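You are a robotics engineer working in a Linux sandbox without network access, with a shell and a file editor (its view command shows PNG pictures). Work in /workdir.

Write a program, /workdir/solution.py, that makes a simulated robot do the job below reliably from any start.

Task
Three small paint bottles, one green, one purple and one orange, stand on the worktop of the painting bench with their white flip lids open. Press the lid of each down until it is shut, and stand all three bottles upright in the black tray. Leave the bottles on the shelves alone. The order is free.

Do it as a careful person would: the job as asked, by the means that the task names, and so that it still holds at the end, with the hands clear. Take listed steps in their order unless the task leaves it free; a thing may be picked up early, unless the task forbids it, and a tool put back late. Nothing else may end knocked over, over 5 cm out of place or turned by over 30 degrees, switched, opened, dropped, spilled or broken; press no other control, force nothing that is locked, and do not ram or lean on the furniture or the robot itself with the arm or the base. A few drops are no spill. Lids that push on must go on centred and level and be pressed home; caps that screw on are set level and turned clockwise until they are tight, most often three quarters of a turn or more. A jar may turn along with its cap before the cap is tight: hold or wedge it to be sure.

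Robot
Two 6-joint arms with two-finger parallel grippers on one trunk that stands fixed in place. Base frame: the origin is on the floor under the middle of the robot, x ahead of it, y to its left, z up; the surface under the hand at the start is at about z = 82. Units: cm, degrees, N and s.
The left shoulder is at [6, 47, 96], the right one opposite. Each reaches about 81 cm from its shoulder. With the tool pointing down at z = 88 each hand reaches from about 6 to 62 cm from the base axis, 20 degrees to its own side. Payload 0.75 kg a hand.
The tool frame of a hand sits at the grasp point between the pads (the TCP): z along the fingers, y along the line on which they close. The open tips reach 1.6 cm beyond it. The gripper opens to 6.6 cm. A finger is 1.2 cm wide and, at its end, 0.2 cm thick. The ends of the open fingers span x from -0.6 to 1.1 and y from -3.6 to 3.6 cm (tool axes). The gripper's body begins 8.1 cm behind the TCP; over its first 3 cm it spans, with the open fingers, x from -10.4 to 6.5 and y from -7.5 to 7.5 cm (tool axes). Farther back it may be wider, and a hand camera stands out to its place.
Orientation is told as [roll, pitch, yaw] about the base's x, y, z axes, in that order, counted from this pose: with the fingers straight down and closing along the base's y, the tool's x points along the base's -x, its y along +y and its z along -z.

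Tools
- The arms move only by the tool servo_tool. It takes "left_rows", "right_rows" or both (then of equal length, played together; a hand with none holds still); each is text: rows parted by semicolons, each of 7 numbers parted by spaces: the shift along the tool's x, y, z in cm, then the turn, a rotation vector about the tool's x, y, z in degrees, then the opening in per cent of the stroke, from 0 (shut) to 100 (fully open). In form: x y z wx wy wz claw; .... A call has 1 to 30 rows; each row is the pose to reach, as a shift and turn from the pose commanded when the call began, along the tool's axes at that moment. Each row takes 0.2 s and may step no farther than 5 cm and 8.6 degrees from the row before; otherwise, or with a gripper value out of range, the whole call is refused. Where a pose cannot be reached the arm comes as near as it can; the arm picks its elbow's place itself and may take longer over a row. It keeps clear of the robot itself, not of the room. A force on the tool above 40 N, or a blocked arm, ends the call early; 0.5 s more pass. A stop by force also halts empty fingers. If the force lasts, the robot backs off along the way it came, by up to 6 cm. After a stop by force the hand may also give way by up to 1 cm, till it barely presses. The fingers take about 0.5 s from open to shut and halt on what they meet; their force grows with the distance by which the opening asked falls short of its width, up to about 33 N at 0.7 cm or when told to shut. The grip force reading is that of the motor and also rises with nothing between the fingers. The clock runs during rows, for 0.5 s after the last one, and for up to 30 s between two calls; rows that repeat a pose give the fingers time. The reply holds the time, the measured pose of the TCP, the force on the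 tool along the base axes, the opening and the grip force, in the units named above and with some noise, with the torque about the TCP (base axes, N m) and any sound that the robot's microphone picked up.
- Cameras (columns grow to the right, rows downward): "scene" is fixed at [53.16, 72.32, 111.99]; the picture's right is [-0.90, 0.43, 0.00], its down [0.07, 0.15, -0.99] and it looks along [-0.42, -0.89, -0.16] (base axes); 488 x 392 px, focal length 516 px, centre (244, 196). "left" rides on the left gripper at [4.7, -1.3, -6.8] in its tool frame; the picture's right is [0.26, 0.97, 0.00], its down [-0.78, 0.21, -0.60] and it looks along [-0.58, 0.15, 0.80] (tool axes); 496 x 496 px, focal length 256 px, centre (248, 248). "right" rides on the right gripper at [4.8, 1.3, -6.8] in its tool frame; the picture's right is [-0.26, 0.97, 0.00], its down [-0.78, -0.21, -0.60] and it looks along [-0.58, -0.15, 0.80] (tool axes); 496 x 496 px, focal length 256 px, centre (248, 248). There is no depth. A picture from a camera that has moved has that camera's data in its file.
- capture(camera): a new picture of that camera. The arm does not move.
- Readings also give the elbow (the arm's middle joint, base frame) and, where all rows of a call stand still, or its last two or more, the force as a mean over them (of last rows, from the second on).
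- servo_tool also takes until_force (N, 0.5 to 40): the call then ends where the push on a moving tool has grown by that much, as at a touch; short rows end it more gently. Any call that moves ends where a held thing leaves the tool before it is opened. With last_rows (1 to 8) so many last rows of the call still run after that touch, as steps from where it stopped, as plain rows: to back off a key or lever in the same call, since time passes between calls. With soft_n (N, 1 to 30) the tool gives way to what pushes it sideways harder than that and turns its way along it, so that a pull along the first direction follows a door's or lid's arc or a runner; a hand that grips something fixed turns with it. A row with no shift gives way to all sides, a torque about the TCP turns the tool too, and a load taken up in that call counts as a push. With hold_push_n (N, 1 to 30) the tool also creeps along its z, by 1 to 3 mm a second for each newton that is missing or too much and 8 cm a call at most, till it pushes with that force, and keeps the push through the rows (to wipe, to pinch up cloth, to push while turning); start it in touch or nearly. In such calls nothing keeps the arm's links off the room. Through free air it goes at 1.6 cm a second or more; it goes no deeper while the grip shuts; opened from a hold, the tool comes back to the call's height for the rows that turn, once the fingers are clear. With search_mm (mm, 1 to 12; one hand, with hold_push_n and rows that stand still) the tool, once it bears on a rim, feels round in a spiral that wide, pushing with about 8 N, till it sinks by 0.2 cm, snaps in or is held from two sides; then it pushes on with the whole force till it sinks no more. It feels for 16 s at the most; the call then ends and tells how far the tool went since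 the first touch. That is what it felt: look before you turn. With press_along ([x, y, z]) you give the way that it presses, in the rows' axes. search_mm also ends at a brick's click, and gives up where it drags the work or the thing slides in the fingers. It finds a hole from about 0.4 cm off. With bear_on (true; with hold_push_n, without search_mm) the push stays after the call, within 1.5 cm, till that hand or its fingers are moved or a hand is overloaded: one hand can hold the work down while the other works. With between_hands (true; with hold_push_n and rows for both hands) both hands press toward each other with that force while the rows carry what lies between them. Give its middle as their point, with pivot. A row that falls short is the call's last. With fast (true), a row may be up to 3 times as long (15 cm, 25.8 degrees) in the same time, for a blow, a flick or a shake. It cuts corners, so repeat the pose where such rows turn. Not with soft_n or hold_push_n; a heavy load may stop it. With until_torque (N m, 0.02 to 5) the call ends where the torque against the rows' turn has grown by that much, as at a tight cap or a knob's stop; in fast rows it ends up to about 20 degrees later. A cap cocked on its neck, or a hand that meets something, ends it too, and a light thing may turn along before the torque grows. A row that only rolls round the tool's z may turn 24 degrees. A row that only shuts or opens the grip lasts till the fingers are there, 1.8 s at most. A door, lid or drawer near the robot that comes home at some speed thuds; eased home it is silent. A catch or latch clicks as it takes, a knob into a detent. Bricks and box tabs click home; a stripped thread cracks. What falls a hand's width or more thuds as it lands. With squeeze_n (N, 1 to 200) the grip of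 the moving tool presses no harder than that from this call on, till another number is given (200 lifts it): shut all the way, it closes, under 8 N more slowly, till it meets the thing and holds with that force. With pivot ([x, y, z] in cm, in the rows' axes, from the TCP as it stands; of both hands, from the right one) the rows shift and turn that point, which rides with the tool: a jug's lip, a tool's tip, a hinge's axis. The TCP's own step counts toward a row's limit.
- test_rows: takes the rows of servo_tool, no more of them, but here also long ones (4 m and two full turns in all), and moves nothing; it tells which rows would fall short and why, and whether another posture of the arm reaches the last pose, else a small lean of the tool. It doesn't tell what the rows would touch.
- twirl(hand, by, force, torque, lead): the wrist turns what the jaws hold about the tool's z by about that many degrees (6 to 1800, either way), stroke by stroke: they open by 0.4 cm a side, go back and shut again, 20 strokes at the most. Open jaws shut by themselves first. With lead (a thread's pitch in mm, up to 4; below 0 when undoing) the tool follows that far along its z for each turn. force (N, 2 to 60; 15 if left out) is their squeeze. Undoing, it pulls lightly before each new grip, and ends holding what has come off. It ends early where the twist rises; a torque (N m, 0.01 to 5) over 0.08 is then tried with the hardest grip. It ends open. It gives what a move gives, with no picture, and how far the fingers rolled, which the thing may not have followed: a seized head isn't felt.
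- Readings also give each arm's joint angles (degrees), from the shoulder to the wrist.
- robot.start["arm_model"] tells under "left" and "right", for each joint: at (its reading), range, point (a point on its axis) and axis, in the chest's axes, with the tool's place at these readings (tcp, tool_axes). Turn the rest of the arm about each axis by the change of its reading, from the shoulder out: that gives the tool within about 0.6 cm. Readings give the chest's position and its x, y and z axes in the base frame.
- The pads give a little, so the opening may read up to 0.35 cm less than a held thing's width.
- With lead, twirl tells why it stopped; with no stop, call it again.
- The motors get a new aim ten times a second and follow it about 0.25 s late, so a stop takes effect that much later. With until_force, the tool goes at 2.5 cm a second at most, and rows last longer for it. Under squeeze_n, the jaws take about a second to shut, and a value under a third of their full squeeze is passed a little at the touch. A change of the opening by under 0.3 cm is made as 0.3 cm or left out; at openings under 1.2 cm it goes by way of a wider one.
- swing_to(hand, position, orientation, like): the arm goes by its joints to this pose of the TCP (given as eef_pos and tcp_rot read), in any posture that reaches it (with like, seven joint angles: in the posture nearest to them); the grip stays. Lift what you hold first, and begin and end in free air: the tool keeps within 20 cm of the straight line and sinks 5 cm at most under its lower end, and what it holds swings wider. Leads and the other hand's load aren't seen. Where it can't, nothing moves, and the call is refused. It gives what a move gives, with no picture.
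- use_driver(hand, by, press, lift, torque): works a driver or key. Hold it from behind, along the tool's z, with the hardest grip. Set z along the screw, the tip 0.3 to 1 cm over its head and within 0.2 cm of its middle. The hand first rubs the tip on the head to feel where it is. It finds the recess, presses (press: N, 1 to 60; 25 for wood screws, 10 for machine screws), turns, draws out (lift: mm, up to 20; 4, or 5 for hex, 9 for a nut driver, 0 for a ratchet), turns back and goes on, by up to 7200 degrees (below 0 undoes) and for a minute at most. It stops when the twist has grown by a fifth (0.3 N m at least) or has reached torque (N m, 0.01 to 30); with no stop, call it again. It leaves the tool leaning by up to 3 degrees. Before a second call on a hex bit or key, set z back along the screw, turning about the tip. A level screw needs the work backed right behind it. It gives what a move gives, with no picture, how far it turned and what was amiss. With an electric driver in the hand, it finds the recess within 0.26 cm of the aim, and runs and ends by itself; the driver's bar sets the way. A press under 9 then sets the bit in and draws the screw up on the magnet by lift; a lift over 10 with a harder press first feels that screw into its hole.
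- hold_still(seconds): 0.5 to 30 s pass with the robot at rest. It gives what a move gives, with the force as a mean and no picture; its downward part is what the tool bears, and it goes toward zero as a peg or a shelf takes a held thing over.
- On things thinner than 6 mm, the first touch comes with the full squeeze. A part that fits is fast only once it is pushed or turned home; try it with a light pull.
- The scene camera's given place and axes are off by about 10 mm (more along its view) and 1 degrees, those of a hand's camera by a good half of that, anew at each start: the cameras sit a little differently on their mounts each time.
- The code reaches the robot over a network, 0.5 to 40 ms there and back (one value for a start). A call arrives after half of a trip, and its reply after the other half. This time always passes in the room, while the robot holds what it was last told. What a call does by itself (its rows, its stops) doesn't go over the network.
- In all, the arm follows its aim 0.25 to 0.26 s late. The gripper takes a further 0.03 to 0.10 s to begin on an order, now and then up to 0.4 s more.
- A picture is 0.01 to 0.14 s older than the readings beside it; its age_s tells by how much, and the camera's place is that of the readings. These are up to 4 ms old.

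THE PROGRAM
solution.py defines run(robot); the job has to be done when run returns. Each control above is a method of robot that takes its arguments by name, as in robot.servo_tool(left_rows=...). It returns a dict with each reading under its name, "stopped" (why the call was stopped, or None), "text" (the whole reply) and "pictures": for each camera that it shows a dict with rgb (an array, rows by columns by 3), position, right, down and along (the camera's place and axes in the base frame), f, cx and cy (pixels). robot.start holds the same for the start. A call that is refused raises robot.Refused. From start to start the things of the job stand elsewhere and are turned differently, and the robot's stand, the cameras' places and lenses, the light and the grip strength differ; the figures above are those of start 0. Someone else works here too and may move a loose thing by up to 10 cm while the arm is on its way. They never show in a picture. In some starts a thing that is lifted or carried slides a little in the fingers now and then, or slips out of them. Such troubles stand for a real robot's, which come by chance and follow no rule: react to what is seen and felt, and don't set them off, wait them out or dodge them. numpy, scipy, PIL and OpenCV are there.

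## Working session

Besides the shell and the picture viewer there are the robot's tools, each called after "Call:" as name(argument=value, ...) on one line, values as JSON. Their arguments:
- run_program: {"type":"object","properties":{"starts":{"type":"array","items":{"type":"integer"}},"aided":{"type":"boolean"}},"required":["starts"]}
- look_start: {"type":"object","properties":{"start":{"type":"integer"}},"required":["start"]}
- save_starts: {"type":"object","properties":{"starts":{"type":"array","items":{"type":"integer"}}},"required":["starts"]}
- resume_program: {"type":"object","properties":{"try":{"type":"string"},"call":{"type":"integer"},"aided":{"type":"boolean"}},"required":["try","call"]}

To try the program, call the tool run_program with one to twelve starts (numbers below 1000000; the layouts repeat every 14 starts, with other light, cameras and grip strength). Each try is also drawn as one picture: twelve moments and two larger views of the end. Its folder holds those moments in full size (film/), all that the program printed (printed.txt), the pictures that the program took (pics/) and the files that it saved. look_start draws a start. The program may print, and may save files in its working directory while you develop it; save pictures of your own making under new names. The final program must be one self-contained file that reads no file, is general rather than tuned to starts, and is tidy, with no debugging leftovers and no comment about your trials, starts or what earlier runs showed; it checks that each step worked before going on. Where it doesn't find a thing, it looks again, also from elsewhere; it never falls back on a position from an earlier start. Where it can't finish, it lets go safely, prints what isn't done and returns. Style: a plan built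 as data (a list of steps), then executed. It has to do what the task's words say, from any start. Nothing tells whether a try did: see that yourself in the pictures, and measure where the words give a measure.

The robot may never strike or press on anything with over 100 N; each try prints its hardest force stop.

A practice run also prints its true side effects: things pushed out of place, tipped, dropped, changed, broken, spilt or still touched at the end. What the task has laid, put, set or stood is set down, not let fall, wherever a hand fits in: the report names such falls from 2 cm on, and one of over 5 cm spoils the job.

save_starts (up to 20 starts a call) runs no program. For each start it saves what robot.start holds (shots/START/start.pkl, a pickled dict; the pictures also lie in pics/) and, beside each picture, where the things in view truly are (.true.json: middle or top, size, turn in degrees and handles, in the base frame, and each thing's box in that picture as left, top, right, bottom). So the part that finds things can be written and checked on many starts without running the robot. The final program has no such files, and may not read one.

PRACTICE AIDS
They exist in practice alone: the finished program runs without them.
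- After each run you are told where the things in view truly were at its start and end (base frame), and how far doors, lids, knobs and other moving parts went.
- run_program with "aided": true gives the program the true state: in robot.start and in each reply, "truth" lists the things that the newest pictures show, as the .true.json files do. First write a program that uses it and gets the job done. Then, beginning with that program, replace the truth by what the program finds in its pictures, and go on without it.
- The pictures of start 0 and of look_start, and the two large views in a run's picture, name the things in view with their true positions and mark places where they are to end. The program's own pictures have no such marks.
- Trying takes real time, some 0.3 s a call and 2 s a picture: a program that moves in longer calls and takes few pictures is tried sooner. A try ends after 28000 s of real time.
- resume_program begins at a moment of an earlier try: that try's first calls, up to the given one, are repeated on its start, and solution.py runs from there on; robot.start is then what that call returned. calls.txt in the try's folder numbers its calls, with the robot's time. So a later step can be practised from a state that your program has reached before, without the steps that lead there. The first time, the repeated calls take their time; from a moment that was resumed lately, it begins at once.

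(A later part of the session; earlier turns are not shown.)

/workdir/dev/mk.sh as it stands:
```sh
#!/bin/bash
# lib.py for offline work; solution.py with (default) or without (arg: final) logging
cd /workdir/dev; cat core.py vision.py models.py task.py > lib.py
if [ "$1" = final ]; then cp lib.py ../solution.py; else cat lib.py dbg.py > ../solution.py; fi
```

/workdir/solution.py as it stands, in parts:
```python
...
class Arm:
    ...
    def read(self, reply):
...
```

Call:
run_program(starts=[209,1075,2005,2006], aided=true)

```text
start 209: the program crashed; ended at 67 s after 38 calls; force stops 0; side effects: none; picture: runs/032_start209/film.png
truly, at the start (base frame, cm): flip lid middle [49.9, 13.8, 92.4], turned to 100.0 degrees (shut 0.0, open 150.0); settled paint bottle middle [49.4, 15.6, 86.5], turned -164.0 degrees; block tray top [30.6, -5.8, 82.4], turned 87.0 degrees; flip lid middle [33.6, -19.8, 92.4], turned to 100.0 degrees (shut 0.0, open 150.0); settled paint bottle middle [31.8, -20.4, 86.5], turned -73.0 degrees; flip lid middle [29.5, 30.8, 92.4], turned to 100.0 degrees (shut 0.0, open 150.0); settled paint bottle middle [29.8, 28.9, 86.5], turned 9.0 degrees; soil block tray middle [30.6, -5.8, 83.2], turned 87.0 degrees; yellow paint jar middle [57.0, 27.5, 84.6], turned -90.0 degrees; red paint jar middle [57.0, 35.0, 84.6], turned -90.0 degrees; blue paint jar middle [57.0, 20.0, 84.6], turned -90.0 degrees; medium clay pot middle [59.5, -16.0, 87.3], turned 148.0 degrees; wide paint brush middle [53.8, 3.7, 83.1], turned 0.0 degrees; wide paint brush middle [56.5, 3.5, 83.1], turned 0.0 degrees; wide paint brush middle [59.2, 3.3, 83.1], turned 0.0 degrees; ceramic brush rest middle [58.0, 4.5, 82.3], turned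 -90.0 degrees
truly, at the end (base frame, cm): flip lid middle [49.9, 13.8, 92.4], turned to 100.0 degrees (shut 0.0, open 150.0); settled paint bottle middle [49.4, 15.6, 86.5], turned -164.0 degrees; block tray top [30.6, -5.8, 82.4], turned 87.0 degrees; flip lid middle [33.6, -19.8, 92.4], turned to 100.0 degrees (shut 0.0, open 150.0); settled paint bottle middle [31.8, -20.4, 86.5], turned -73.0 degrees; flip lid middle [29.5, 30.8, 92.4], turned to 100.0 degrees (shut 0.0, open 150.0); settled paint bottle middle [29.8, 28.9, 86.5], turned 9.0 degrees; blue paint jar middle [57.0, 20.0, 84.6], turned -90.0 degrees; wide paint brush middle [53.8, 3.7, 83.1], turned 0.0 degrees; wide paint brush middle [56.5, 3.5, 83.1], turned 0.0 degrees; ceramic brush rest middle [58.0, 4.5, 82.3], turned -90.0 degrees; wide paint brush middle [59.2, 3.3, 83.1], turned 0.0 degrees; yellow paint jar middle [57.0, 27.5, 84.6], turned -90.0 degrees; wide paint brush middle [61.9, 3.1, 83.1], turned 0.0 degrees; banding wheel speed dial middle [68.5, 11.5, 86.3], turned to 0.0 degrees (shut 0.0, open 140.0); red paint jar middle [57.0, 35.0, 84.6], turned -90.0 degrees
truly, parts that move: flip lid turns from 0 (shut) to 150 (open) degrees: 100 at the start, 100 to 100 on the way, 100 at the end; flip lid turns from 0 (shut) to 150 (open) degrees: 100 at the start, 100 to 100 on the way, 100 at the end; flip lid turns from 0 (shut) to 150 (open) degrees: 100 at the start, 100 to 100 on the way, 100 at the end; tags and pebbles drawer slides from 0 (shut) to 330 (open) mm: 0 at the start, 0 to 0 on the way, 0 at the end; banding wheel speed dial turns from 0 (shut) to 140 (open) degrees: 0 at the start, 0 to 0 on the way, 0 at the end; markers drawer slides from 0 (shut) to 330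 (open) mm: 0 at the start, 0 to 0 on the way, 0 at the end
Traceback (most recent call last):
  File "solution.py", line 1785, in run
    _stroke(job,hand,b,pinch,stroke,_PUSH[k%3],'fold',True)
    ~~~~~~~^^^^^^^^^^^^^^^^^^^^^^^^^^^^^^^^^^^^^^^^^^^^^^^^
  File "solution.py", line 1757, in _stroke
    l0,b0=_st(bottle.top); z0=hand.p[2]; err=hand.p-pinch_pose(bottle,*pinch)[0]
          ~~~^^^^^^^^^^^^
  File "solution.py", line 1746, in _st
    if np.hypot(*(np.array(t['centre'][:2])-p[:2]))<4.5 and t['centre'][2]<100:
                           ~^^^^^^^^^^
KeyError: 'centre'

start 1075: the program crashed; ended at 78 s after 42 calls; force stops 0; side effects: none; picture: runs/032_start1075/film.png
truly, at the start (base frame, cm): flip lid middle [47.7, 16.7, 92.4], turned to 100.0 degrees (shut 0.0, open 150.0); settled paint bottle middle [49.1, 15.4, 86.5], turned 45.0 degrees; block tray top [37.7, -1.7, 82.4], turned -97.0 degrees; flip lid middle [44.9, -19.7, 92.4], turned to 100.0 degrees (shut 0.0, open 150.0); settled paint bottle middle [43.1, -19.2, 86.5], turned -106.0 degrees; flip lid middle [33.6, 17.2, 92.4], turned to 100.0 degrees (shut 0.0, open 150.0); settled paint bottle middle [32.0, 16.1, 86.5], turned -54.0 degrees; soil block tray middle [37.7, -1.7, 83.2], turned -97.0 degrees; medium clay pot middle [59.5, -16.0, 87.3], turned 147.0 degrees; wide paint brush middle [53.8, 3.7, 83.1], turned 0.0 degrees; wide paint brush middle [56.5, 3.5, 83.1], turned 0.0 degrees; wooden name board middle [57.5, 74.0, 82.4], turned -87.0 degrees; wide paint brush middle [59.2, 3.3, 83.1], turned 0.0 degrees; ceramic brush rest middle [58.0, 4.5, 82.3], turned -90.0 degrees; banded clay pot middle [61.0, -30.0, 87.3], turned -91.0 degrees; wide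 paint brush middle [61.9, 3.1, 83.1], turned 0.0 degrees
truly, at the end (base frame, cm): flip lid middle [47.7, 16.7, 92.4], turned to 100.0 degrees (shut 0.0, open 150.0); settled paint bottle middle [49.1, 15.4, 86.5], turned 45.0 degrees; block tray top [37.7, -1.7, 82.4], turned -97.0 degrees; flip lid middle [44.9, -19.7, 92.4], turned to 100.0 degrees (shut 0.0, open 150.0); settled paint bottle middle [43.1, -19.2, 86.5], turned -106.0 degrees; flip lid middle [33.6, 17.2, 92.4], turned to 100.0 degrees (shut 0.0, open 150.0); settled paint bottle middle [32.0, 16.1, 86.5], turned -54.0 degrees; blue paint jar middle [57.0, 20.0, 84.6], turned -90.0 degrees; yellow paint jar middle [57.0, 27.5, 84.6], turned -90.0 degrees; wide paint brush middle [53.8, 3.7, 83.1], turned 0.0 degrees; wide paint brush middle [56.5, 3.5, 83.1], turned 0.0 degrees; ceramic brush rest middle [58.0, 4.5, 82.3], turned -90.0 degrees; wide paint brush middle [59.2, 3.3, 83.1], turned 0.0 degrees; red paint jar middle [57.0, 35.0, 84.6], turned -90.0 degrees; wide paint brush middle [61.9, 3.1, 83.1], turned 0.0 degrees; banding wheel speed dial middle [68.5, 11.5, 86.3], turned to 0.0 degrees (shut 0.0, open 140.0)
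truly, parts that move: flip lid turns from 0 (shut) to 150 (open) degrees: 100 at the start, 100 to 100 on the way, 100 at the end; flip lid turns from 0 (shut) to 150 (open) degrees: 100 at the start, 100 to 100 on the way, 100 at the end; flip lid turns from 0 (shut) to 150 (open) degrees: 100 at the start, 100 to 100 on the way, 100 at the end; tags and pebbles drawer slides from 0 (shut) to 330 (open) mm: 0 at the start, 0 to 0 on the way, 0 at the end; banding wheel speed dial turns from 0 (shut) to 140 (open) degrees: 0 at the start, 0 to 0 on the way, 0 at the end; markers drawer slides from 0 (shut) to 330 (open) mm: 0 at the start, 0 to 0 on the way, 0 at the end; dryer switch turns from 0 (shut) to 44 (open) degrees: -0 at the start, -0 to -0 on the way, -0 at the end
Traceback (most recent call last):
  File "solution.py", line 1785, in run
    _stroke(job,hand,b,pinch,stroke,_PUSH[k%3],'fold',True)
    ~~~~~~~^^^^^^^^^^^^^^^^^^^^^^^^^^^^^^^^^^^^^^^^^^^^^^^^
  File "solution.py", line 1757, in _stroke
    l0,b0=_st(bottle.top); z0=hand.p[2]; err=hand.p-pinch_pose(bottle,*pinch)[0]
          ~~~^^^^^^^^^^^^
  File "solution.py", line 1746, in _st
    if np.hypot(*(np.array(t['centre'][:2])-p[:2]))<4.5 and t['centre'][2]<100:
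                           ~^^^^^^^^^^
KeyError: 'centre'

start 2005: the program crashed; ended at 69 s after 39 calls; force stops 0; side effects: none; picture: runs/032_start2005/film.png
truly, at the start (base frame, cm): flip lid middle [43.1, 7.0, 92.4], turned to 100.0 degrees (shut 0.0, open 150.0); settled paint bottle middle [44.2, 8.6, 86.5], turned 145.0 degrees; block tray top [37.7, -12.5, 82.4], turned 67.0 degrees; flip lid middle [50.9, -33.1, 92.4], turned to 100.0 degrees (shut 0.0, open 150.0); settled paint bottle middle [49.2, -34.0, 86.5], turned -61.0 degrees; flip lid middle [36.0, 26.1, 92.4], turned to 100.0 degrees (shut 0.0, open 150.0); settled paint bottle middle [35.0, 27.7, 86.5], turned -148.0 degrees; soil block tray middle [37.7, -12.5, 83.2], turned 67.0 degrees; medium clay pot middle [59.5, -16.0, 87.3], turned 147.0 degrees; wide paint brush middle [53.8, 3.7, 83.1], turned 0.0 degrees; wide paint brush middle [56.5, 3.5, 83.1], turned 0.0 degrees; wooden name board middle [57.5, 74.0, 82.4], turned -87.0 degrees; wide paint brush middle [59.2, 3.3, 83.1], turned 0.0 degrees; ceramic brush rest middle [58.0, 4.5, 82.3], turned -90.0 degrees; banded clay pot middle [61.0, -30.0, 87.3], turned -91.0 degrees; wide paint brush middle [61.9, 3.1, 83.1], turned 0.0 degrees
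truly, at the end (base frame, cm): flip lid middle [43.1, 7.0, 92.4], turned to 100.0 degrees (shut 0.0, open 150.0); settled paint bottle middle [44.2, 8.6, 86.5], turned 145.0 degrees; block tray top [37.7, -12.5, 82.4], turned 67.0 degrees; flip lid middle [50.9, -33.1, 92.4], turned to 100.0 degrees (shut 0.0, open 150.0); settled paint bottle middle [49.2, -34.0, 86.5], turned -61.0 degrees; flip lid middle [36.0, 26.1, 92.4], turned to 100.0 degrees (shut 0.0, open 150.0); settled paint bottle middle [35.0, 27.7, 86.5], turned -148.0 degrees; wide paint brush middle [53.8, 3.7, 83.1], turned 0.0 degrees; wide paint brush middle [56.5, 3.5, 83.1], turned 0.0 degrees; ceramic brush rest middle [58.0, 4.5, 82.3], turned -90.0 degrees; wide paint brush middle [59.2, 3.3, 83.1], turned 0.0 degrees; blue paint jar middle [57.0, 20.0, 84.6], turned -90.0 degrees; wide paint brush middle [61.9, 3.1, 83.1], turned 0.0 degrees; soil block tray middle [37.7, -12.5, 83.2], turned 67.0 degrees; yellow paint jar middle [57.0, 27.5, 84.6], turned -90.0 degrees; banding wheel speed dial middle [68.5, 11.5, 86.3], turned to 0.0 degrees (shut 0.0, open 140.0)
truly, parts that move: flip lid turns from 0 (shut) to 150 (open) degrees: 100 at the start, 100 to 100 on the way, 100 at the end; flip lid turns from 0 (shut) to 150 (open) degrees: 100 at the start, 100 to 100 on the way, 100 at the end; flip lid turns from 0 (shut) to 150 (open) degrees: 100 at the start, 100 to 100 on the way, 100 at the end; tags and pebbles drawer slides from 0 (shut) to 330 (open) mm: 0 at the start, 0 to 0 on the way, 0 at the end; dryer switch turns from 0 (shut) to 44 (open) degrees: -0 at the start, -0 to -0 on the way, -0 at the end; banding wheel speed dial turns from 0 (shut) to 140 (open) degrees: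 0 at the start, 0 to 0 on the way, 0 at the end; markers drawer slides from 0 (shut) to 330 (open) mm: 0 at the start, 0 to 0 on the way, 0 at the end; dryer fan turns from 0 (shut) to 360 (open) degrees: 0 at the start, 0 to 0 on the way, 0 at the end
Traceback (most recent call last):
  File "solution.py", line 1785, in run
    _stroke(job,hand,b,pinch,stroke,_PUSH[k%3],'fold',True)
    ~~~~~~~^^^^^^^^^^^^^^^^^^^^^^^^^^^^^^^^^^^^^^^^^^^^^^^^
  File "solution.py", line 1757, in _stroke
    l0,b0=_st(bottle.top); z0=hand.p[2]; err=hand.p-pinch_pose(bottle,*pinch)[0]
          ~~~^^^^^^^^^^^^
  File "solution.py", line 1746, in _st
    if np.hypot(*(np.array(t['centre'][:2])-p[:2]))<4.5 and t['centre'][2]<100:
                           ~^^^^^^^^^^
KeyError: 'centre'

start 2006: the program crashed; ended at 63 s after 33 calls; force stops 0; side effects: none; picture: runs/032_start2006/film.png
truly, at the start (base frame, cm): flip lid middle [42.8, 7.9, 92.4], turned to 100.0 degrees (shut 0.0, open 150.0); settled paint bottle middle [43.3, 6.0, 86.5], turned 16.0 degrees; block tray top [35.8, -14.9, 82.4], turned -117.0 degrees; flip lid middle [50.1, -41.9, 92.4], turned to 100.0 degrees (shut 0.0, open 150.0); settled paint bottle middle [49.9, -40.0, 86.5], turned -173.0 degrees; flip lid middle [37.4, 15.4, 92.4], turned to 100.0 degrees (shut 0.0, open 150.0); settled paint bottle middle [36.9, 13.5, 86.5], turned -14.0 degrees; soil block tray middle [35.8, -14.9, 83.2], turned -117.0 degrees; wide paint brush middle [53.8, -1.3, 83.1], turned 0.0 degrees; blue paint jar middle [57.0, 15.0, 84.6], turned -90.0 degrees; wide paint brush middle [56.5, -1.5, 83.1], turned 0.0 degrees; yellow paint jar middle [57.0, 22.5, 84.6], turned -90.0 degrees; ceramic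 brush rest middle [58.0, -0.5, 82.3], turned -90.0 degrees; wide paint brush middle [59.2, -1.7, 83.1], turned 0.0 degrees; medium clay pot middle [59.5, -21.0, 87.3], turned 148.0 degrees; markers drawer middle [43.4, 5.0, 69.7], slid to 0.0 (shut 0.0, open 33.0)
truly, at the end (base frame, cm): flip lid middle [42.8, 7.9, 92.4], turned to 100.0 degrees (shut 0.0, open 150.0); settled paint bottle middle [43.3, 6.0, 86.5], turned 16.0 degrees; block tray top [35.8, -14.9, 82.4], turned -117.0 degrees; flip lid middle [50.1, -41.9, 92.4], turned to 100.0 degrees (shut 0.0, open 150.0); settled paint bottle middle [49.9, -40.0, 86.5], turned -173.0 degrees; flip lid middle [37.4, 15.4, 92.4], turned to 100.0 degrees (shut 0.0, open 150.0); settled paint bottle middle [36.9, 13.5, 86.5], turned -14.0 degrees; wide paint brush middle [53.8, -1.3, 83.1], turned 0.0 degrees; blue paint jar middle [57.0, 15.0, 84.6], turned -90.0 degrees; wide paint brush middle [56.5, -1.5, 83.1], turned 0.0 degrees; ceramic brush rest middle [58.0, -0.5, 82.3], turned -90.0 degrees; wide paint brush middle [59.2, -1.7, 83.1], turned 0.0 degrees; yellow paint jar middle [57.0, 22.5, 84.6], turned -90.0 degrees; markers drawer middle [43.4, 5.0, 69.7], slid to 0.0 (shut 0.0, open 33.0); wide paint brush middle [61.9, -1.9, 83.1], turned 0.0 degrees; soil block tray middle [35.8, -14.9, 83.2], turned -117.0 degrees
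truly, parts that move: flip lid turns from 0 (shut) to 150 (open) degrees: 100 at the start, 100 to 100 on the way, 100 at the end; flip lid turns from 0 (shut) to 150 (open) degrees: 100 at the start, 100 to 100 on the way, 100 at the end; flip lid turns from 0 (shut) to 150 (open) degrees: 100 at the start, 100 to 100 on the way, 100 at the end; markers drawer slides from 0 (shut) to 330 (open) mm: 0 at the start, 0 to 0 on the way, 0 at the end; tags and pebbles drawer slides from 0 (shut) to 330 (open) mm: 0 at the start, 0 to 0 on the way, 0 at the end; brushes drawer slides from 0 (shut) to 330 (open) mm: 0 at the start, 0 to 0 on the way, 0 at the end; dryer switch turns from 0 (shut) to 44 (open) degrees: -0 at the start, -0 to -0 on the way, -0 at the end; banding wheel speed dial turns from 0 (shut) to 140 (open) degrees: 0 at the start, 0 to 0 on the way, 0 at the end
Traceback (most recent call last):
  File "solution.py", line 1785, in run
    _stroke(job,hand,b,pinch,stroke,_PUSH[k%3],'fold',True)
    ~~~~~~~^^^^^^^^^^^^^^^^^^^^^^^^^^^^^^^^^^^^^^^^^^^^^^^^
  File "solution.py", line 1757, in _stroke
    l0,b0=_st(bottle.top); z0=hand.p[2]; err=hand.p-pinch_pose(bottle,*pinch)[0]
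          ~~~^^^^^^^^^^^^
  File "solution.py", line 1746, in _st
    if np.hypot(*(np.array(t['centre'][:2])-p[:2]))<4.5 and t['centre'][2]<100:
                           ~^^^^^^^^^^
KeyError: 'centre'
```

```bash
cd /workdir/dev; sed -i "s/        if np.hypot(\*(np.array(t\['centre'\]\[:2\])-p\[:2\]))<4.5/        if 'centre' in t and np.hypot(*(np.array(t['centre'][:2])-p[:2]))<4.5/" e6.py; grep -n "'centre' in t" e6.py; ./mk.sh; cat e6.py >> ../solution.py; python3 -c "import ast;ast.parse(open('/workdir/solution.py').read())"
```

```text
7:        if 'centre' in t and np.hypot(*(np.array(t['centre'][:2])-p[:2]))<4.5 and t['centre'][2]<100:
```

Call:
run_program(starts=[209,1075,2005,2006], aided=true)

```text
start 209: the program ran to its end; ended at 410 s after 241 calls; force stops 0; side effects: none; picture: runs/033_start209/film.png
truly, at the start (base frame, cm): flip lid middle [49.9, 13.8, 92.4], turned to 100.0 degrees (shut 0.0, open 150.0); settled paint bottle middle [49.4, 15.6, 86.5], turned -164.0 degrees; block tray top [30.6, -5.8, 82.4], turned 87.0 degrees; flip lid middle [33.6, -19.8, 92.4], turned to 100.0 degrees (shut 0.0, open 150.0); settled paint bottle middle [31.8, -20.4, 86.5], turned -73.0 degrees; flip lid middle [29.5, 30.8, 92.4], turned to 100.0 degrees (shut 0.0, open 150.0); settled paint bottle middle [29.8, 28.9, 86.5], turned 9.0 degrees; soil block tray middle [30.6, -5.8, 83.2], turned 87.0 degrees; yellow paint jar middle [57.0, 27.5, 84.6], turned -90.0 degrees; red paint jar middle [57.0, 35.0, 84.6], turned -90.0 degrees; blue paint jar middle [57.0, 20.0, 84.6], turned -90.0 degrees; medium clay pot middle [59.5, -16.0, 87.3], turned 148.0 degrees; wide paint brush middle [53.8, 3.7, 83.1], turned 0.0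 degrees; wide paint brush middle [56.5, 3.5, 83.1], turned 0.0 degrees; wide paint brush middle [59.2, 3.3, 83.1], turned 0.0 degrees; ceramic brush rest middle [58.0, 4.5, 82.3], turned -90.0 degrees
truly, at the end (base frame, cm): flip lid middle [51.2, 11.9, 92.3], turned to 105.2 degrees (shut 0.0, open 150.0); settled paint bottle middle [50.6, 13.8, 86.5], turned -163.0 degrees; block tray top [30.6, -5.8, 82.4], turned 87.0 degrees; flip lid middle [34.0, -20.4, 92.3], turned to 108.5 degrees (shut 0.0, open 150.0); settled paint bottle middle [32.0, -21.0, 86.5], turned -73.0 degrees; flip lid middle [29.5, 30.8, 92.4], turned to 100.0 degrees (shut 0.0, open 150.0); settled paint bottle middle [29.8, 28.9, 86.5], turned 9.0 degrees; river pebble middle [57.0, -41.9, 83.1], turned 104.0 degrees; copper plant tag middle [55.5, -52.0, 82.1], turned -84.0 degrees; red paint jar middle [57.0, 35.0, 84.6], turned -90.0 degrees; copper plant tag middle [55.5, -61.0, 82.1], turned -88.0 degrees; banded clay pot middle [61.0, -30.0, 87.3], turned -91.0 degrees; yellow paint jar middle [57.0, 27.5, 84.6], turned -90.0 degrees; tags and pebbles drawer middle [43.4, -45.3, 69.7], slid to 0.0 (shut 0.0, open 33.0)
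truly, parts that move: flip lid turns from 0 (shut) to 150 (open) degrees: 100 at the start, 100 to 100 on the way, 100 at the end; flip lid turns from 0 (shut) to 150 (open) degrees: 100 at the start, 100 to 100 on the way, 100 at the end; flip lid turns from 0 (shut) to 150 (open) degrees: 100 at the start, 100 to 100 on the way, 100 at the end; tags and pebbles drawer slides from 0 (shut) to 330 (open) mm: 0 at the start, 0 to 0 on the way, 0 at the end; banding wheel speed dial turns from 0 (shut) to 140 (open) degrees: 0 at the start, 0 to 0 on the way, 0 at the end; markers drawer slides from 0 (shut) to 330 (open) mm: 0 at the start, 0 to 0 on the way, 0 at the end; flip lid turns from 0 (shut) to 150 (open) degrees: 68.6 at the start, 68.6 to 68.6 on the way, 68.6 at the end; flip lid turns from 0 (shut) to 150 (open) degrees: 69.2 at the start, 69.2 to 69.2 on the way, 69.2 at the end

start 1075: the program ran to its end; ended at 441 s after 265 calls; force stops 0; side effects: none; picture: runs/033_start1075/film.png
truly, at the start (base frame, cm): flip lid middle [47.7, 16.7, 92.4], turned to 100.0 degrees (shut 0.0, open 150.0); settled paint bottle middle [49.1, 15.4, 86.5], turned 45.0 degrees; block tray top [37.7, -1.7, 82.4], turned -97.0 degrees; flip lid middle [44.9, -19.7, 92.4], turned to 100.0 degrees (shut 0.0, open 150.0); settled paint bottle middle [43.1, -19.2, 86.5], turned -106.0 degrees; flip lid middle [33.6, 17.2, 92.4], turned to 100.0 degrees (shut 0.0, open 150.0); settled paint bottle middle [32.0, 16.1, 86.5], turned -54.0 degrees; soil block tray middle [37.7, -1.7, 83.2], turned -97.0 degrees; medium clay pot middle [59.5, -16.0, 87.3], turned 147.0 degrees; wide paint brush middle [53.8, 3.7, 83.1], turned 0.0 degrees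; wide paint brush middle [56.5, 3.5, 83.1], turned 0.0 degrees; wooden name board middle [57.5, 74.0, 82.4], turned -87.0 degrees; wide paint brush middle [59.2, 3.3, 83.1], turned 0.0 degrees; ceramic brush rest middle [58.0, 4.5, 82.3], turned -90.0 degrees; banded clay pot middle [61.0, -30.0, 87.3], turned -91.0 degrees; wide paint brush middle [61.9, 3.1, 83.1], turned 0.0 degrees
truly, at the end (base frame, cm): flip lid middle [47.2, 17.1, 92.3], turned to 106.0 degrees (shut 0.0, open 150.0); settled paint bottle middle [48.7, 15.7, 86.5], turned 45.0 degrees; block tray top [37.7, -1.7, 82.4], turned -97.0 degrees; flip lid middle [48.2, -19.8, 92.2], turned to 110.7 degrees (shut 0.0, open 150.0); settled paint bottle middle [46.1, -19.3, 86.5], turned -105.0 degrees; flip lid middle [33.6, 17.2, 92.4], turned to 100.0 degrees (shut 0.0, open 150.0); settled paint bottle middle [32.0, 16.1, 86.5], turned -54.0 degrees; river pebble middle [57.0, -41.9, 83.1], turned 104.0 degrees; copper plant tag middle [55.5, -52.0, 82.1], turned -84.0 degrees; red paint jar middle [57.0, 35.0, 84.6], turned -90.0 degrees; copper plant tag middle [55.5, -61.0, 82.1], turned -88.0 degrees; yellow paint jar middle [57.0, 27.5, 84.6], turned -90.0 degrees; banded clay pot middle [61.0, -30.0, 87.3], turned -91.0 degrees; tags and pebbles drawer middle [43.4, -45.3, 69.7], slid to 0.0 (shut 0.0, open 33.0); blue paint jar middle [57.0, 20.0, 84.6], turned -90.0 degrees
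truly, parts that move: flip lid turns from 0 (shut) to 150 (open) degrees: 100 at the start, 100 to 100 on the way, 100 at the end; flip lid turns from 0 (shut) to 150 (open) degrees: 100 at the start, 71.5 to 100 on the way, 71.5 at the end; flip lid turns from 0 (shut) to 150 (open) degrees: 100 at the start, 100 to 100 on the way, 100 at the end; tags and pebbles drawer slides from 0 (shut) to 330 (open) mm: 0 at the start, 0 to 0 on the way, 0 at the end; banding wheel speed dial turns from 0 (shut) to 140 (open) degrees: 0 at the start, 0 to 0 on the way, 0 at the end; markers drawer slides from 0 (shut) to 330 (open) mm: 0 at the start, 0 to 0 on the way, 0 at the end; dryer switch turns from 0 (shut) to 44 (open) degrees: -0 at the start, -0 to -0 on the way, -0 at the end; flip lid turns from 0 (shut) to 150 (open) degrees: 100.6 at the start, 100.6 to 100.6 on the way, 100.6 at the end

start 2005: the program ran to its end; ended at 715 s after 482 calls; force stops 0; side effects: none; picture: runs/033_start2005/film.png
truly, at the start (base frame, cm): flip lid middle [43.1, 7.0, 92.4], turned to 100.0 degrees (shut 0.0, open 150.0); settled paint bottle middle [44.2, 8.6, 86.5], turned 145.0 degrees; block tray top [37.7, -12.5, 82.4], turned 67.0 degrees; flip lid middle [50.9, -33.1, 92.4], turned to 100.0 degrees (shut 0.0, open 150.0); settled paint bottle middle [49.2, -34.0, 86.5], turned -61.0 degrees; flip lid middle [36.0, 26.1, 92.4], turned to 100.0 degrees (shut 0.0, open 150.0); settled paint bottle middle [35.0, 27.7, 86.5], turned -148.0 degrees; soil block tray middle [37.7, -12.5, 83.2], turned 67.0 degrees; medium clay pot middle [59.5, -16.0, 87.3], turned 147.0 degrees; wide paint brush middle [53.8, 3.7, 83.1], turned 0.0 degrees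; wide paint brush middle [56.5, 3.5, 83.1], turned 0.0 degrees; wooden name board middle [57.5, 74.0, 82.4], turned -87.0 degrees; wide paint brush middle [59.2, 3.3, 83.1], turned 0.0 degrees; ceramic brush rest middle [58.0, 4.5, 82.3], turned -90.0 degrees; banded clay pot middle [61.0, -30.0, 87.3], turned -91.0 degrees; wide paint brush middle [61.9, 3.1, 83.1], turned 0.0 degrees
truly, at the end (base frame, cm): flip lid middle [41.6, -0.5, 92.5], turned to 83.7 degrees (shut 0.0, open 150.0); settled paint bottle middle [42.3, 0.8, 86.5], turned 153.0 degrees; block tray top [37.7, -12.5, 82.4], turned 67.0 degrees; flip lid middle [51.3, -31.2, 92.4], turned to 96.5 degrees (shut 0.0, open 150.0); settled paint bottle middle [49.8, -32.3, 86.5], turned -53.0 degrees; flip lid middle [36.0, 26.1, 92.4], turned to 100.0 degrees (shut 0.0, open 150.0); settled paint bottle middle [35.0, 27.7, 86.5], turned -148.0 degrees; copper plant tag middle [55.5, -52.0, 82.1], turned -84.0 degrees; river pebble middle [57.0, -41.9, 83.1], turned 104.0 degrees; red paint jar middle [57.0, 35.0, 84.6], turned -90.0 degrees; copper plant tag middle [55.5, -61.0, 82.1], turned -88.0 degrees; yellow paint jar middle [57.0, 27.5, 84.6], turned -90.0 degrees; banded clay pot middle [61.0, -30.0, 87.3], turned -91.0 degrees; tags and pebbles drawer middle [43.4, -45.3, 69.7], slid to 0.0 (shut 0.0, open 33.0); soil block tray middle [37.7, -12.5, 83.2], turned 67.0 degrees; blue paint jar middle [57.0, 20.0, 84.6], turned -90.0 degrees
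truly, parts that move: flip lid turns from 0 (shut) to 150 (open) degrees: 100 at the start, 100 to 100.2 on the way, 100.2 at the end; flip lid turns from 0 (shut) to 150 (open) degrees: 100 at the start, 100 to 100 on the way, 100 at the end; flip lid turns from 0 (shut) to 150 (open) degrees: 100 at the start, 100 to 100 on the way, 100 at the end; tags and pebbles drawer slides from 0 (shut) to 330 (open) mm: 0 at the start, 0 to 0 on the way, 0 at the end; dryer switch turns from 0 (shut) to 44 (open) degrees: -0 at the start, -0 to -0 on the way, -0 at the end; banding wheel speed dial turns from 0 (shut) to 140 (open) degrees: 0 at the start, 0 to 0 on the way, 0 at the end; markers drawer slides from 0 (shut) to 330 (open) mm: 0 at the start, 0 to 0 on the way, 0 at the end; dryer fan turns from 0 (shut) to 360 (open) degrees: 0 at the start, 0 to 0 on the way, 0 at the end

start 2006: the program ran to its end; ended at 680 s after 434 calls; force stops 0; side effects: none; picture: runs/033_start2006/film.png
truly, at the start (base frame, cm): flip lid middle [42.8, 7.9, 92.4], turned to 100.0 degrees (shut 0.0, open 150.0); settled paint bottle middle [43.3, 6.0, 86.5], turned 16.0 degrees; block tray top [35.8, -14.9, 82.4], turned -117.0 degrees; flip lid middle [50.1, -41.9, 92.4], turned to 100.0 degrees (shut 0.0, open 150.0); settled paint bottle middle [49.9, -40.0, 86.5], turned -173.0 degrees; flip lid middle [37.4, 15.4, 92.4], turned to 100.0 degrees (shut 0.0, open 150.0); settled paint bottle middle [36.9, 13.5, 86.5], turned -14.0 degrees; soil block tray middle [35.8, -14.9, 83.2], turned -117.0 degrees; wide paint brush middle [53.8, -1.3, 83.1], turned 0.0 degrees; blue paint jar middle [57.0, 15.0, 84.6], turned -90.0 degrees; wide paint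 brush middle [56.5, -1.5, 83.1], turned 0.0 degrees; yellow paint jar middle [57.0, 22.5, 84.6], turned -90.0 degrees; ceramic brush rest middle [58.0, -0.5, 82.3], turned -90.0 degrees; wide paint brush middle [59.2, -1.7, 83.1], turned 0.0 degrees; medium clay pot middle [59.5, -21.0, 87.3], turned 148.0 degrees; markers drawer middle [43.4, 5.0, 69.7], slid to 0.0 (shut 0.0, open 33.0)
truly, at the end (base frame, cm): flip lid middle [42.9, 6.2, 92.2], turned to 108.9 degrees (shut 0.0, open 150.0); settled paint bottle middle [43.5, 4.2, 86.5], turned 18.0 degrees; block tray top [35.8, -14.9, 82.4], turned -117.0 degrees; flip lid middle [50.1, -41.9, 92.4], turned to 100.0 degrees (shut 0.0, open 150.0); settled paint bottle middle [49.9, -40.0, 86.5], turned -173.0 degrees; flip lid middle [37.9, 14.7, 92.3], turned to 102.6 degrees (shut 0.0, open 150.0); settled paint bottle middle [37.4, 12.8, 86.5], turned -13.0 degrees; river pebble middle [57.0, -46.9, 83.1], turned 104.0 degrees; copper plant tag middle [55.5, -57.0, 82.1], turned -84.0 degrees; red paint jar middle [57.0, 30.0, 84.6], turned -90.0 degrees; banded clay pot middle [61.0, -35.0, 87.3], turned -91.0 degrees; soil block tray middle [35.8, -14.9, 83.2], turned -117.0 degrees; tags and pebbles drawer middle [43.4, -50.3, 69.7], slid to 0.0 (shut 0.0, open 33.0); copper plant tag middle [55.5, -66.0, 82.1], turned -88.0 degrees; yellow paint jar middle [57.0, 22.5, 84.6], turned -90.0 degrees; brushes drawer middle [43.4, 60.3, 69.7], slid to 0.0 (shut 0.0, open 33.0)
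truly, parts that move: flip lid turns from 0 (shut) to 150 (open) degrees: 100 at the start, 100 to 100 on the way, 100 at the end; flip lid turns from 0 (shut) to 150 (open) degrees: 100 at the start, 100 to 100 on the way, 100 at the end; flip lid turns from 0 (shut) to 150 (open) degrees: 100 at the start, 71.7 to 100.2 on the way, 71.7 at the end; markers drawer slides from 0 (shut) to 330 (open) mm: 0 at the start, 0 to 0 on the way, 0 at the end; tags and pebbles drawer slides from 0 (shut) to 330 (open) mm: 0 at the start, 0 to 0 on the way, 0 at the end; brushes drawer slides from 0 (shut) to 330 (open) mm: 0 at the start, 0 to 0 on the way, 0 at the end; dryer switch turns from 0 (shut) to 44 (open) degrees: -0 at the start, -0 to -0 on the way, -0 at the end; banding wheel speed dial turns from 0 (shut) to 140 (open) degrees: 0 at the start, 0 to 0 on the way, 0 at the end
```

```bash
cd /workdir/runs; for d in 033_*; do echo $d; grep -h "RES" $d/log.txt | grep -v "RES back" | sed -E 's/ +/ /g; s/^ ?[0-9.]+ RES fold //; s/(left|right) //; s/stray.*err0/e0/' | sort -s -k1,1 -k8,8 | cut -c1-150; done
```

```text
033_start1075
green 180 35 0 stroke 29 push 0.9 lid 100 72 77 tilt 1 3 shift 0.5 e0 [ 0.02 -0.04 0.13] dz 0.06 err [ 0.35 -0.36 1.39] lag [0.03 0.8 ]
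purple 0 5 0 stroke 28 push 0.4 lid 100 72 71 tilt 1 1 shift 0.1 e0 [-0.04 -0.03 0.04] dz 0.00 err [0.03 0.01 0.48] lag [-0.01 0.98]
purple 0 5 0 stroke 30 push 0.4 lid 96 67 67 tilt 1 1 shift 0.1 e0 [-0.02 -0.07 -0.08] dz -0.08 err [-0.05 0.01 0.45] lag [0.03 0.08]
purple 0 5 0 stroke 29 push 0.6 lid 100 71 71 tilt 1 1 shift 0.1 e0 [-0.04 -0.12 0.01] dz -0.01 err [-0.04 -0.1 0.78] lag [0.03 0.93]
purple 0 5 0 stroke 29 push 0.6 lid 99 75 76 tilt 7 6 shift 1.0 e0 [-0.1 0.03 -0.1 ] dz 0.32 err [0.15 0.2 0.71] lag [0.37 0.44]
purple 0 5 0 stroke 31 push 0.9 lid 105 74 74 tilt 0 1 shift 0.1 e0 [ 0.03 0.06 -0.01] dz 0.01 err [ 0.23 -0.06 1.35] lag [0.76 0.1 ]
purple 0 -5 0 stroke 31 push 0.9 lid 109 82 83 tilt 0 1 shift 0.1 e0 [-0.04 0.01 0.12] dz -0.05 err [0.2 0.01 1.36] lag [0. 0.04]
033_start2005
 469.7 RES! the green bottle is not where it was
green 0 15 15 stroke 28 push 0.4 lid 100 77 77 tilt 0 6 shift 0.7 e0 [-0.06 -0.07 -0.12] dz -0.01 err [0.08 0.05 0.72] lag [-0.01 0.47]
green 0 10 15 stroke 29 push 0.4 lid 105 82 82 tilt 0 6 shift 0.8 e0 [0. 0.06 0.13] dz -0.18 err [ 0.01 -0.14 0.93] lag [0.03 0.14]
green 0 -5 15 stroke 29 push 0.4 lid 96 78 78 tilt 0 11 shift 2.2 e0 [-0.01 -0.01 -0.04] dz -0.01 err [ 0.01 -0.05 1.03] lag [ 0.32 -0.13]
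green 0 15 15 stroke 32 push 0.6 lid 102 69 68 tilt 0 2 shift 0.2 e0 [-0.12 -0.03 -0. ] dz -0.45 err [-0.07 -0.15 1.01] lag [0.05 0.81]
green 0 5 15 stroke 32 push 0.6 lid 104 78 78 tilt 2 6 shift 0.9 e0 [-0.12 0.08 0.3 ] dz 0.11 err [ 0.04 -0.14 1.21] lag [0.67 1.15]
green 180 40 0 stroke 23 push 0.6 lid 108 90 94 tilt 1 5 shift 0.7 e0 [-0.08 0.12 0.03] dz 0.12 err [0.02 0.32 1.17] lag [0.04 0.44]
green 0 15 15 stroke 29 push 0.9 lid 96 69 68 tilt 0 2 shift 0.2 e0 [-0.02 0.02 -0.1 ] dz -0.17 err [-0.05 -0.03 1.48] lag [0.03 0.3 ]
green 0 0 15 stroke 30 push 0.9 lid 102 73 73 tilt 1 2 shift 0.1 e0 [-0.06 0.04 0.02] dz -0.33 err [ 0.08 -0.21 1.5 ] lag [0.06 0.31]
green 0 50 0 stroke 33 push 0.9 lid 111 83 84 tilt 0 2 shift 0.3 e0 [-0.04 0.09 0.06] dz 0.04 err [0.09 0.52 1.46] lag [0.01 0.83]
purple 0 5 0 stroke 28 push 0.4 lid 100 73 73 tilt 2 1 shift 0.2 e0 [-0.02 -0.06 0.08] dz 0.01 err [-0.03 -0.05 0.48] lag [0.91 0.3 ]
purple 0 5 0 stroke 25 push 0.4 lid 96 71 71 tilt 1 1 shift 0.2 e0 [-0.1 0.08 0. ] dz 0.04 err [-0.01 -0.02 0.49] lag [0.12 0.32]
purple 0 5 0 stroke 30 push 0.6 lid 107 86 86 tilt 1 0 shift 0.3 e0 [-0.07 -0.03 -0.12] dz -0.21 err [0.01 0.06 0.77] lag [-0.01 0.62]
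purple 0 5 0 stroke 31 push 0.6 lid 101 70 70 tilt 2 1 shift 0.1 e0 [-0.11 0.05 -0.02] dz 0.10 err [ 0.04 -0.13 0.88] lag [0.81 0.64]
purple 0 5 0 stroke 22 push 0.9 lid 112 95 96 tilt 1 0 shift 0.2 e0 [-0.08 0.03 -0.06] dz 0.06 err [ 0.17 -0.05 1.11] lag [0.08 0.63]
purple 0 5 0 stroke 31 push 0.9 lid 96 65 65 tilt 1 1 shift 0.1 e0 [-0.03 0.07 -0.11] dz -0.30 err [ 0.26 -0.09 1.33] lag [0.01 0.71]
033_start2006
green 0 40 0 stroke 28 push 0.4 lid 100 74 74 tilt 0 0 shift 0.1 e0 [ 0.02 -0.11 0.06] dz 0.03 err [ 0.03 -0.16 0.65] lag [0.02 0.88]
green 0 40 0 stroke 31 push 0.4 lid 105 76 77 tilt 1 1 shift 0.2 e0 [-0.05 -0.04 0.03] dz 0.11 err [ 0.15 -0.19 0.48] lag [0.02 0.76]
green 0 40 0 stroke 31 push 0.4 lid 106 77 81 tilt 1 1 shift 0.6 e0 [-0.04 0.01 -0.07] dz 0.16 err [ 0.03 -0.16 0.56] lag [0.03 0.59]
green 0 40 0 stroke 30 push 0.6 lid 103 75 76 tilt 0 0 shift 0.4 e0 [ 0.02 0.03 -0.06] dz -0.02 err [ 0.18 -0.28 0.92] lag [0.08 0.75]
green 0 40 0 stroke 31 push 0.6 lid 106 77 79 tilt 0 1 shift 0.2 e0 [ 0.04 -0.08 -0.02] dz 0.01 err [ 0.12 -0.23 1.01] lag [0.06 0.74]
green 0 40 0 stroke 32 push 0.6 lid 109 82 87 tilt 0 1 shift 0.5 e0 [-0.01 0. -0. ] dz -0.12 err [ 0.11 -0.25 0.93] lag [-0.01 0.37]
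green 0 40 0 stroke 30 push 0.9 lid 103 74 75 tilt 0 0 shift 0.4 e0 [ 0.06 0.12 -0.02] dz 0.08 err [ 0.19 -0.31 1.38] lag [0.02 0.81]
green 0 40 0 stroke 32 push 0.9 lid 108 79 80 tilt 0 0 shift 0.2 e0 [-0.04 0.04 0.02] dz 0.16 err [ 0.24 -0.34 1.34] lag [0.01 0.74]
green 0 30 0 stroke 20 push 0.9 lid 112 96 97 tilt 0 0 shift 0.4 e0 [ 0. 0.02 -0.06] dz -0.10 err [ 0.18 -0.26 1.27] lag [0.04 0.29]
orange 0 15 0 stroke 28 push 0.4 lid 100 73 73 tilt 0 0 shift 0.0 e0 [ 0. 0.01 -0.01] dz -0.04 err [0.08 0.01 0.44] lag [ 0.33 -0.03]
orange 0 15 0 stroke 28 push 0.4 lid 97 71 71 tilt 0 0 shift 0.1 e0 [ 0.01 -0.07 -0.12] dz -0.04 err [0.04 0.02 0.5 ] lag [0.01 0.19]
orange 0 15 0 stroke 30 push 0.6 lid 100 72 72 tilt 0 0 shift 0.0 e0 [0.01 0.02 0. ] dz -0.15 err [ 0.15 -0.02 0.89] lag [ 0.09 -0.01]
orange 0 15 0 stroke 31 push 0.6 lid 101 100 100 tilt 0 3 shift 0.1 e0 [-0.02 0. -0.07] dz -0.21 err [0.22 0.01 0.51] lag [0.08 0.21]
orange 0 15 0 stroke 31 push 0.9 lid 94 66 66 tilt 0 1 shift 0.1 e0 [-0. 0.09 0.01] dz -0.10 err [ 0.28 -0.02 1.4 ] lag [0.02 0.24]
orange 0 15 0 stroke 28 push 0.9 lid 100 75 74 tilt 0 0 shift 0.1 e0 [ 0. 0.05 -0. ] dz -0.16 err [ 0.22 -0.02 1.35] lag [0.04 0.24]
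033_start209
 160.2 RES! the green bottle is not where it was
 177.8 RES! the green bottle is not where it was
 190.1 RES! the green bottle is not where it was
 202.8 RES! the green bottle is not where it was
 221.1 RES! the green bottle is not where it was
green 0 -15 0 stroke 22 push 0.4 lid 96 80 80 tilt 1 7 shift 1.0 e0 [-0.1 0.05 -0.01] dz 0.06 err [0.05 0.04 0.69] lag [0.08 0.42]
green 0 -15 0 stroke 29 push 0.9 lid 100 69 69 tilt 0 2 shift 0.1 e0 [-0.14 -0.05 -0.06] dz -0.04 err [ 0.1 -0.24 1.47] lag [0.02 0.22]
purple 0 15 0 stroke 28 push 0.4 lid 100 74 74 tilt 1 1 shift 0.2 e0 [ 0.05 -0.14 0.03] dz -0.21 err [-0.06 0.11 0.49] lag [0.01 0.38]
purple 0 15 0 stroke 31 push 0.4 lid 112 94 94 tilt 0 3 shift 0.3 e0 [ 0.07 0.02 -0.06] dz -0.22 err [-0.06 0. 0.26] lag [0.14 0.2 ]
purple 0 10 0 stroke 25 push 0.6 lid 133 109 111 tilt 0 1 shift 0.4 e0 [ 0.03 -0. 0.07] dz 0.08 err [0.17 0.17 0.83] lag [0.04 0.56]
purple 0 15 0 stroke 27 push 0.9 lid 120 94 95 tilt 0 1 shift 0.1 e0 [-0.06 -0.04 -0.04] dz -0.01 err [0.03 0.24 1.26] lag [-0.03 0.27]
purple 0 15 0 stroke 31 push 0.9 lid 111 108 108 tilt 0 3 shift 0.1 e0 [-0.04 0.07 -0.03] dz -0.18 err [0.16 0.12 0.81] lag [0.1 0.05]
```

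```bash
cd /workdir/dev; ls; cat mk.sh; wc -l core.py vision.py models.py task.py; diff <(cat ../old/solution_030.py 2>/dev/null || cat old/solution_030.py) /dev/null | wc -l; ls old ../old 2>/dev/null
```

```text
carries.py
chk.sh
core.py
data.py
dbg.py
e1.py
e2.py
e3.py
e4.py
e5.py
e6.py
ed.py
explib.py
folds.py
inj.py
inj2.py
jumps.py
kin.py
layouts.pkl
lib.py
mk.sh
mkset.py
models.py
mosaic.py
old
show.py
t1.py
t10.py
t11.py
t12.py
t13.py
t14.py
t15.py
t16.py
t17.py
t18.py
t19.py
t2.py
t20.py
t21.py
t22.py
t23.py
t24.py
t25.py
t26.py
t27.py
t28.py
t29.py
t3.py
t30.py
t31.py
t32.py
t33.py
t34.py
t35.py
t36.py
t37.py
t38.py
t39.py
t4.py
t40.py
t41.py
t42.py
t43.py
t44.py
t45.py
t46.py
t47.py
t48.py
t49.py
t5.py
t6.py
t7.py
t8.py
t9.py
task.py
trays.py
vision.py
x1.py
#!/bin/bash
# lib.py for offline work; solution.py with (default) or without (arg: final) logging
cd /workdir/dev; cat core.py vision.py models.py task.py > lib.py
if [ "$1" = final ]; then cp lib.py ../solution.py; else cat lib.py dbg.py > ../solution.py; fi
  245 core.py
  187 vision.py
  333 models.py
  903 task.py
 1668 total
1669
old:
core.py
models.py
models_013.py
models_016.py
models_028.py
solution_030.py
task.py
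task_013.py
task_016.py
task_028.py
task_b.py
vision.py
```

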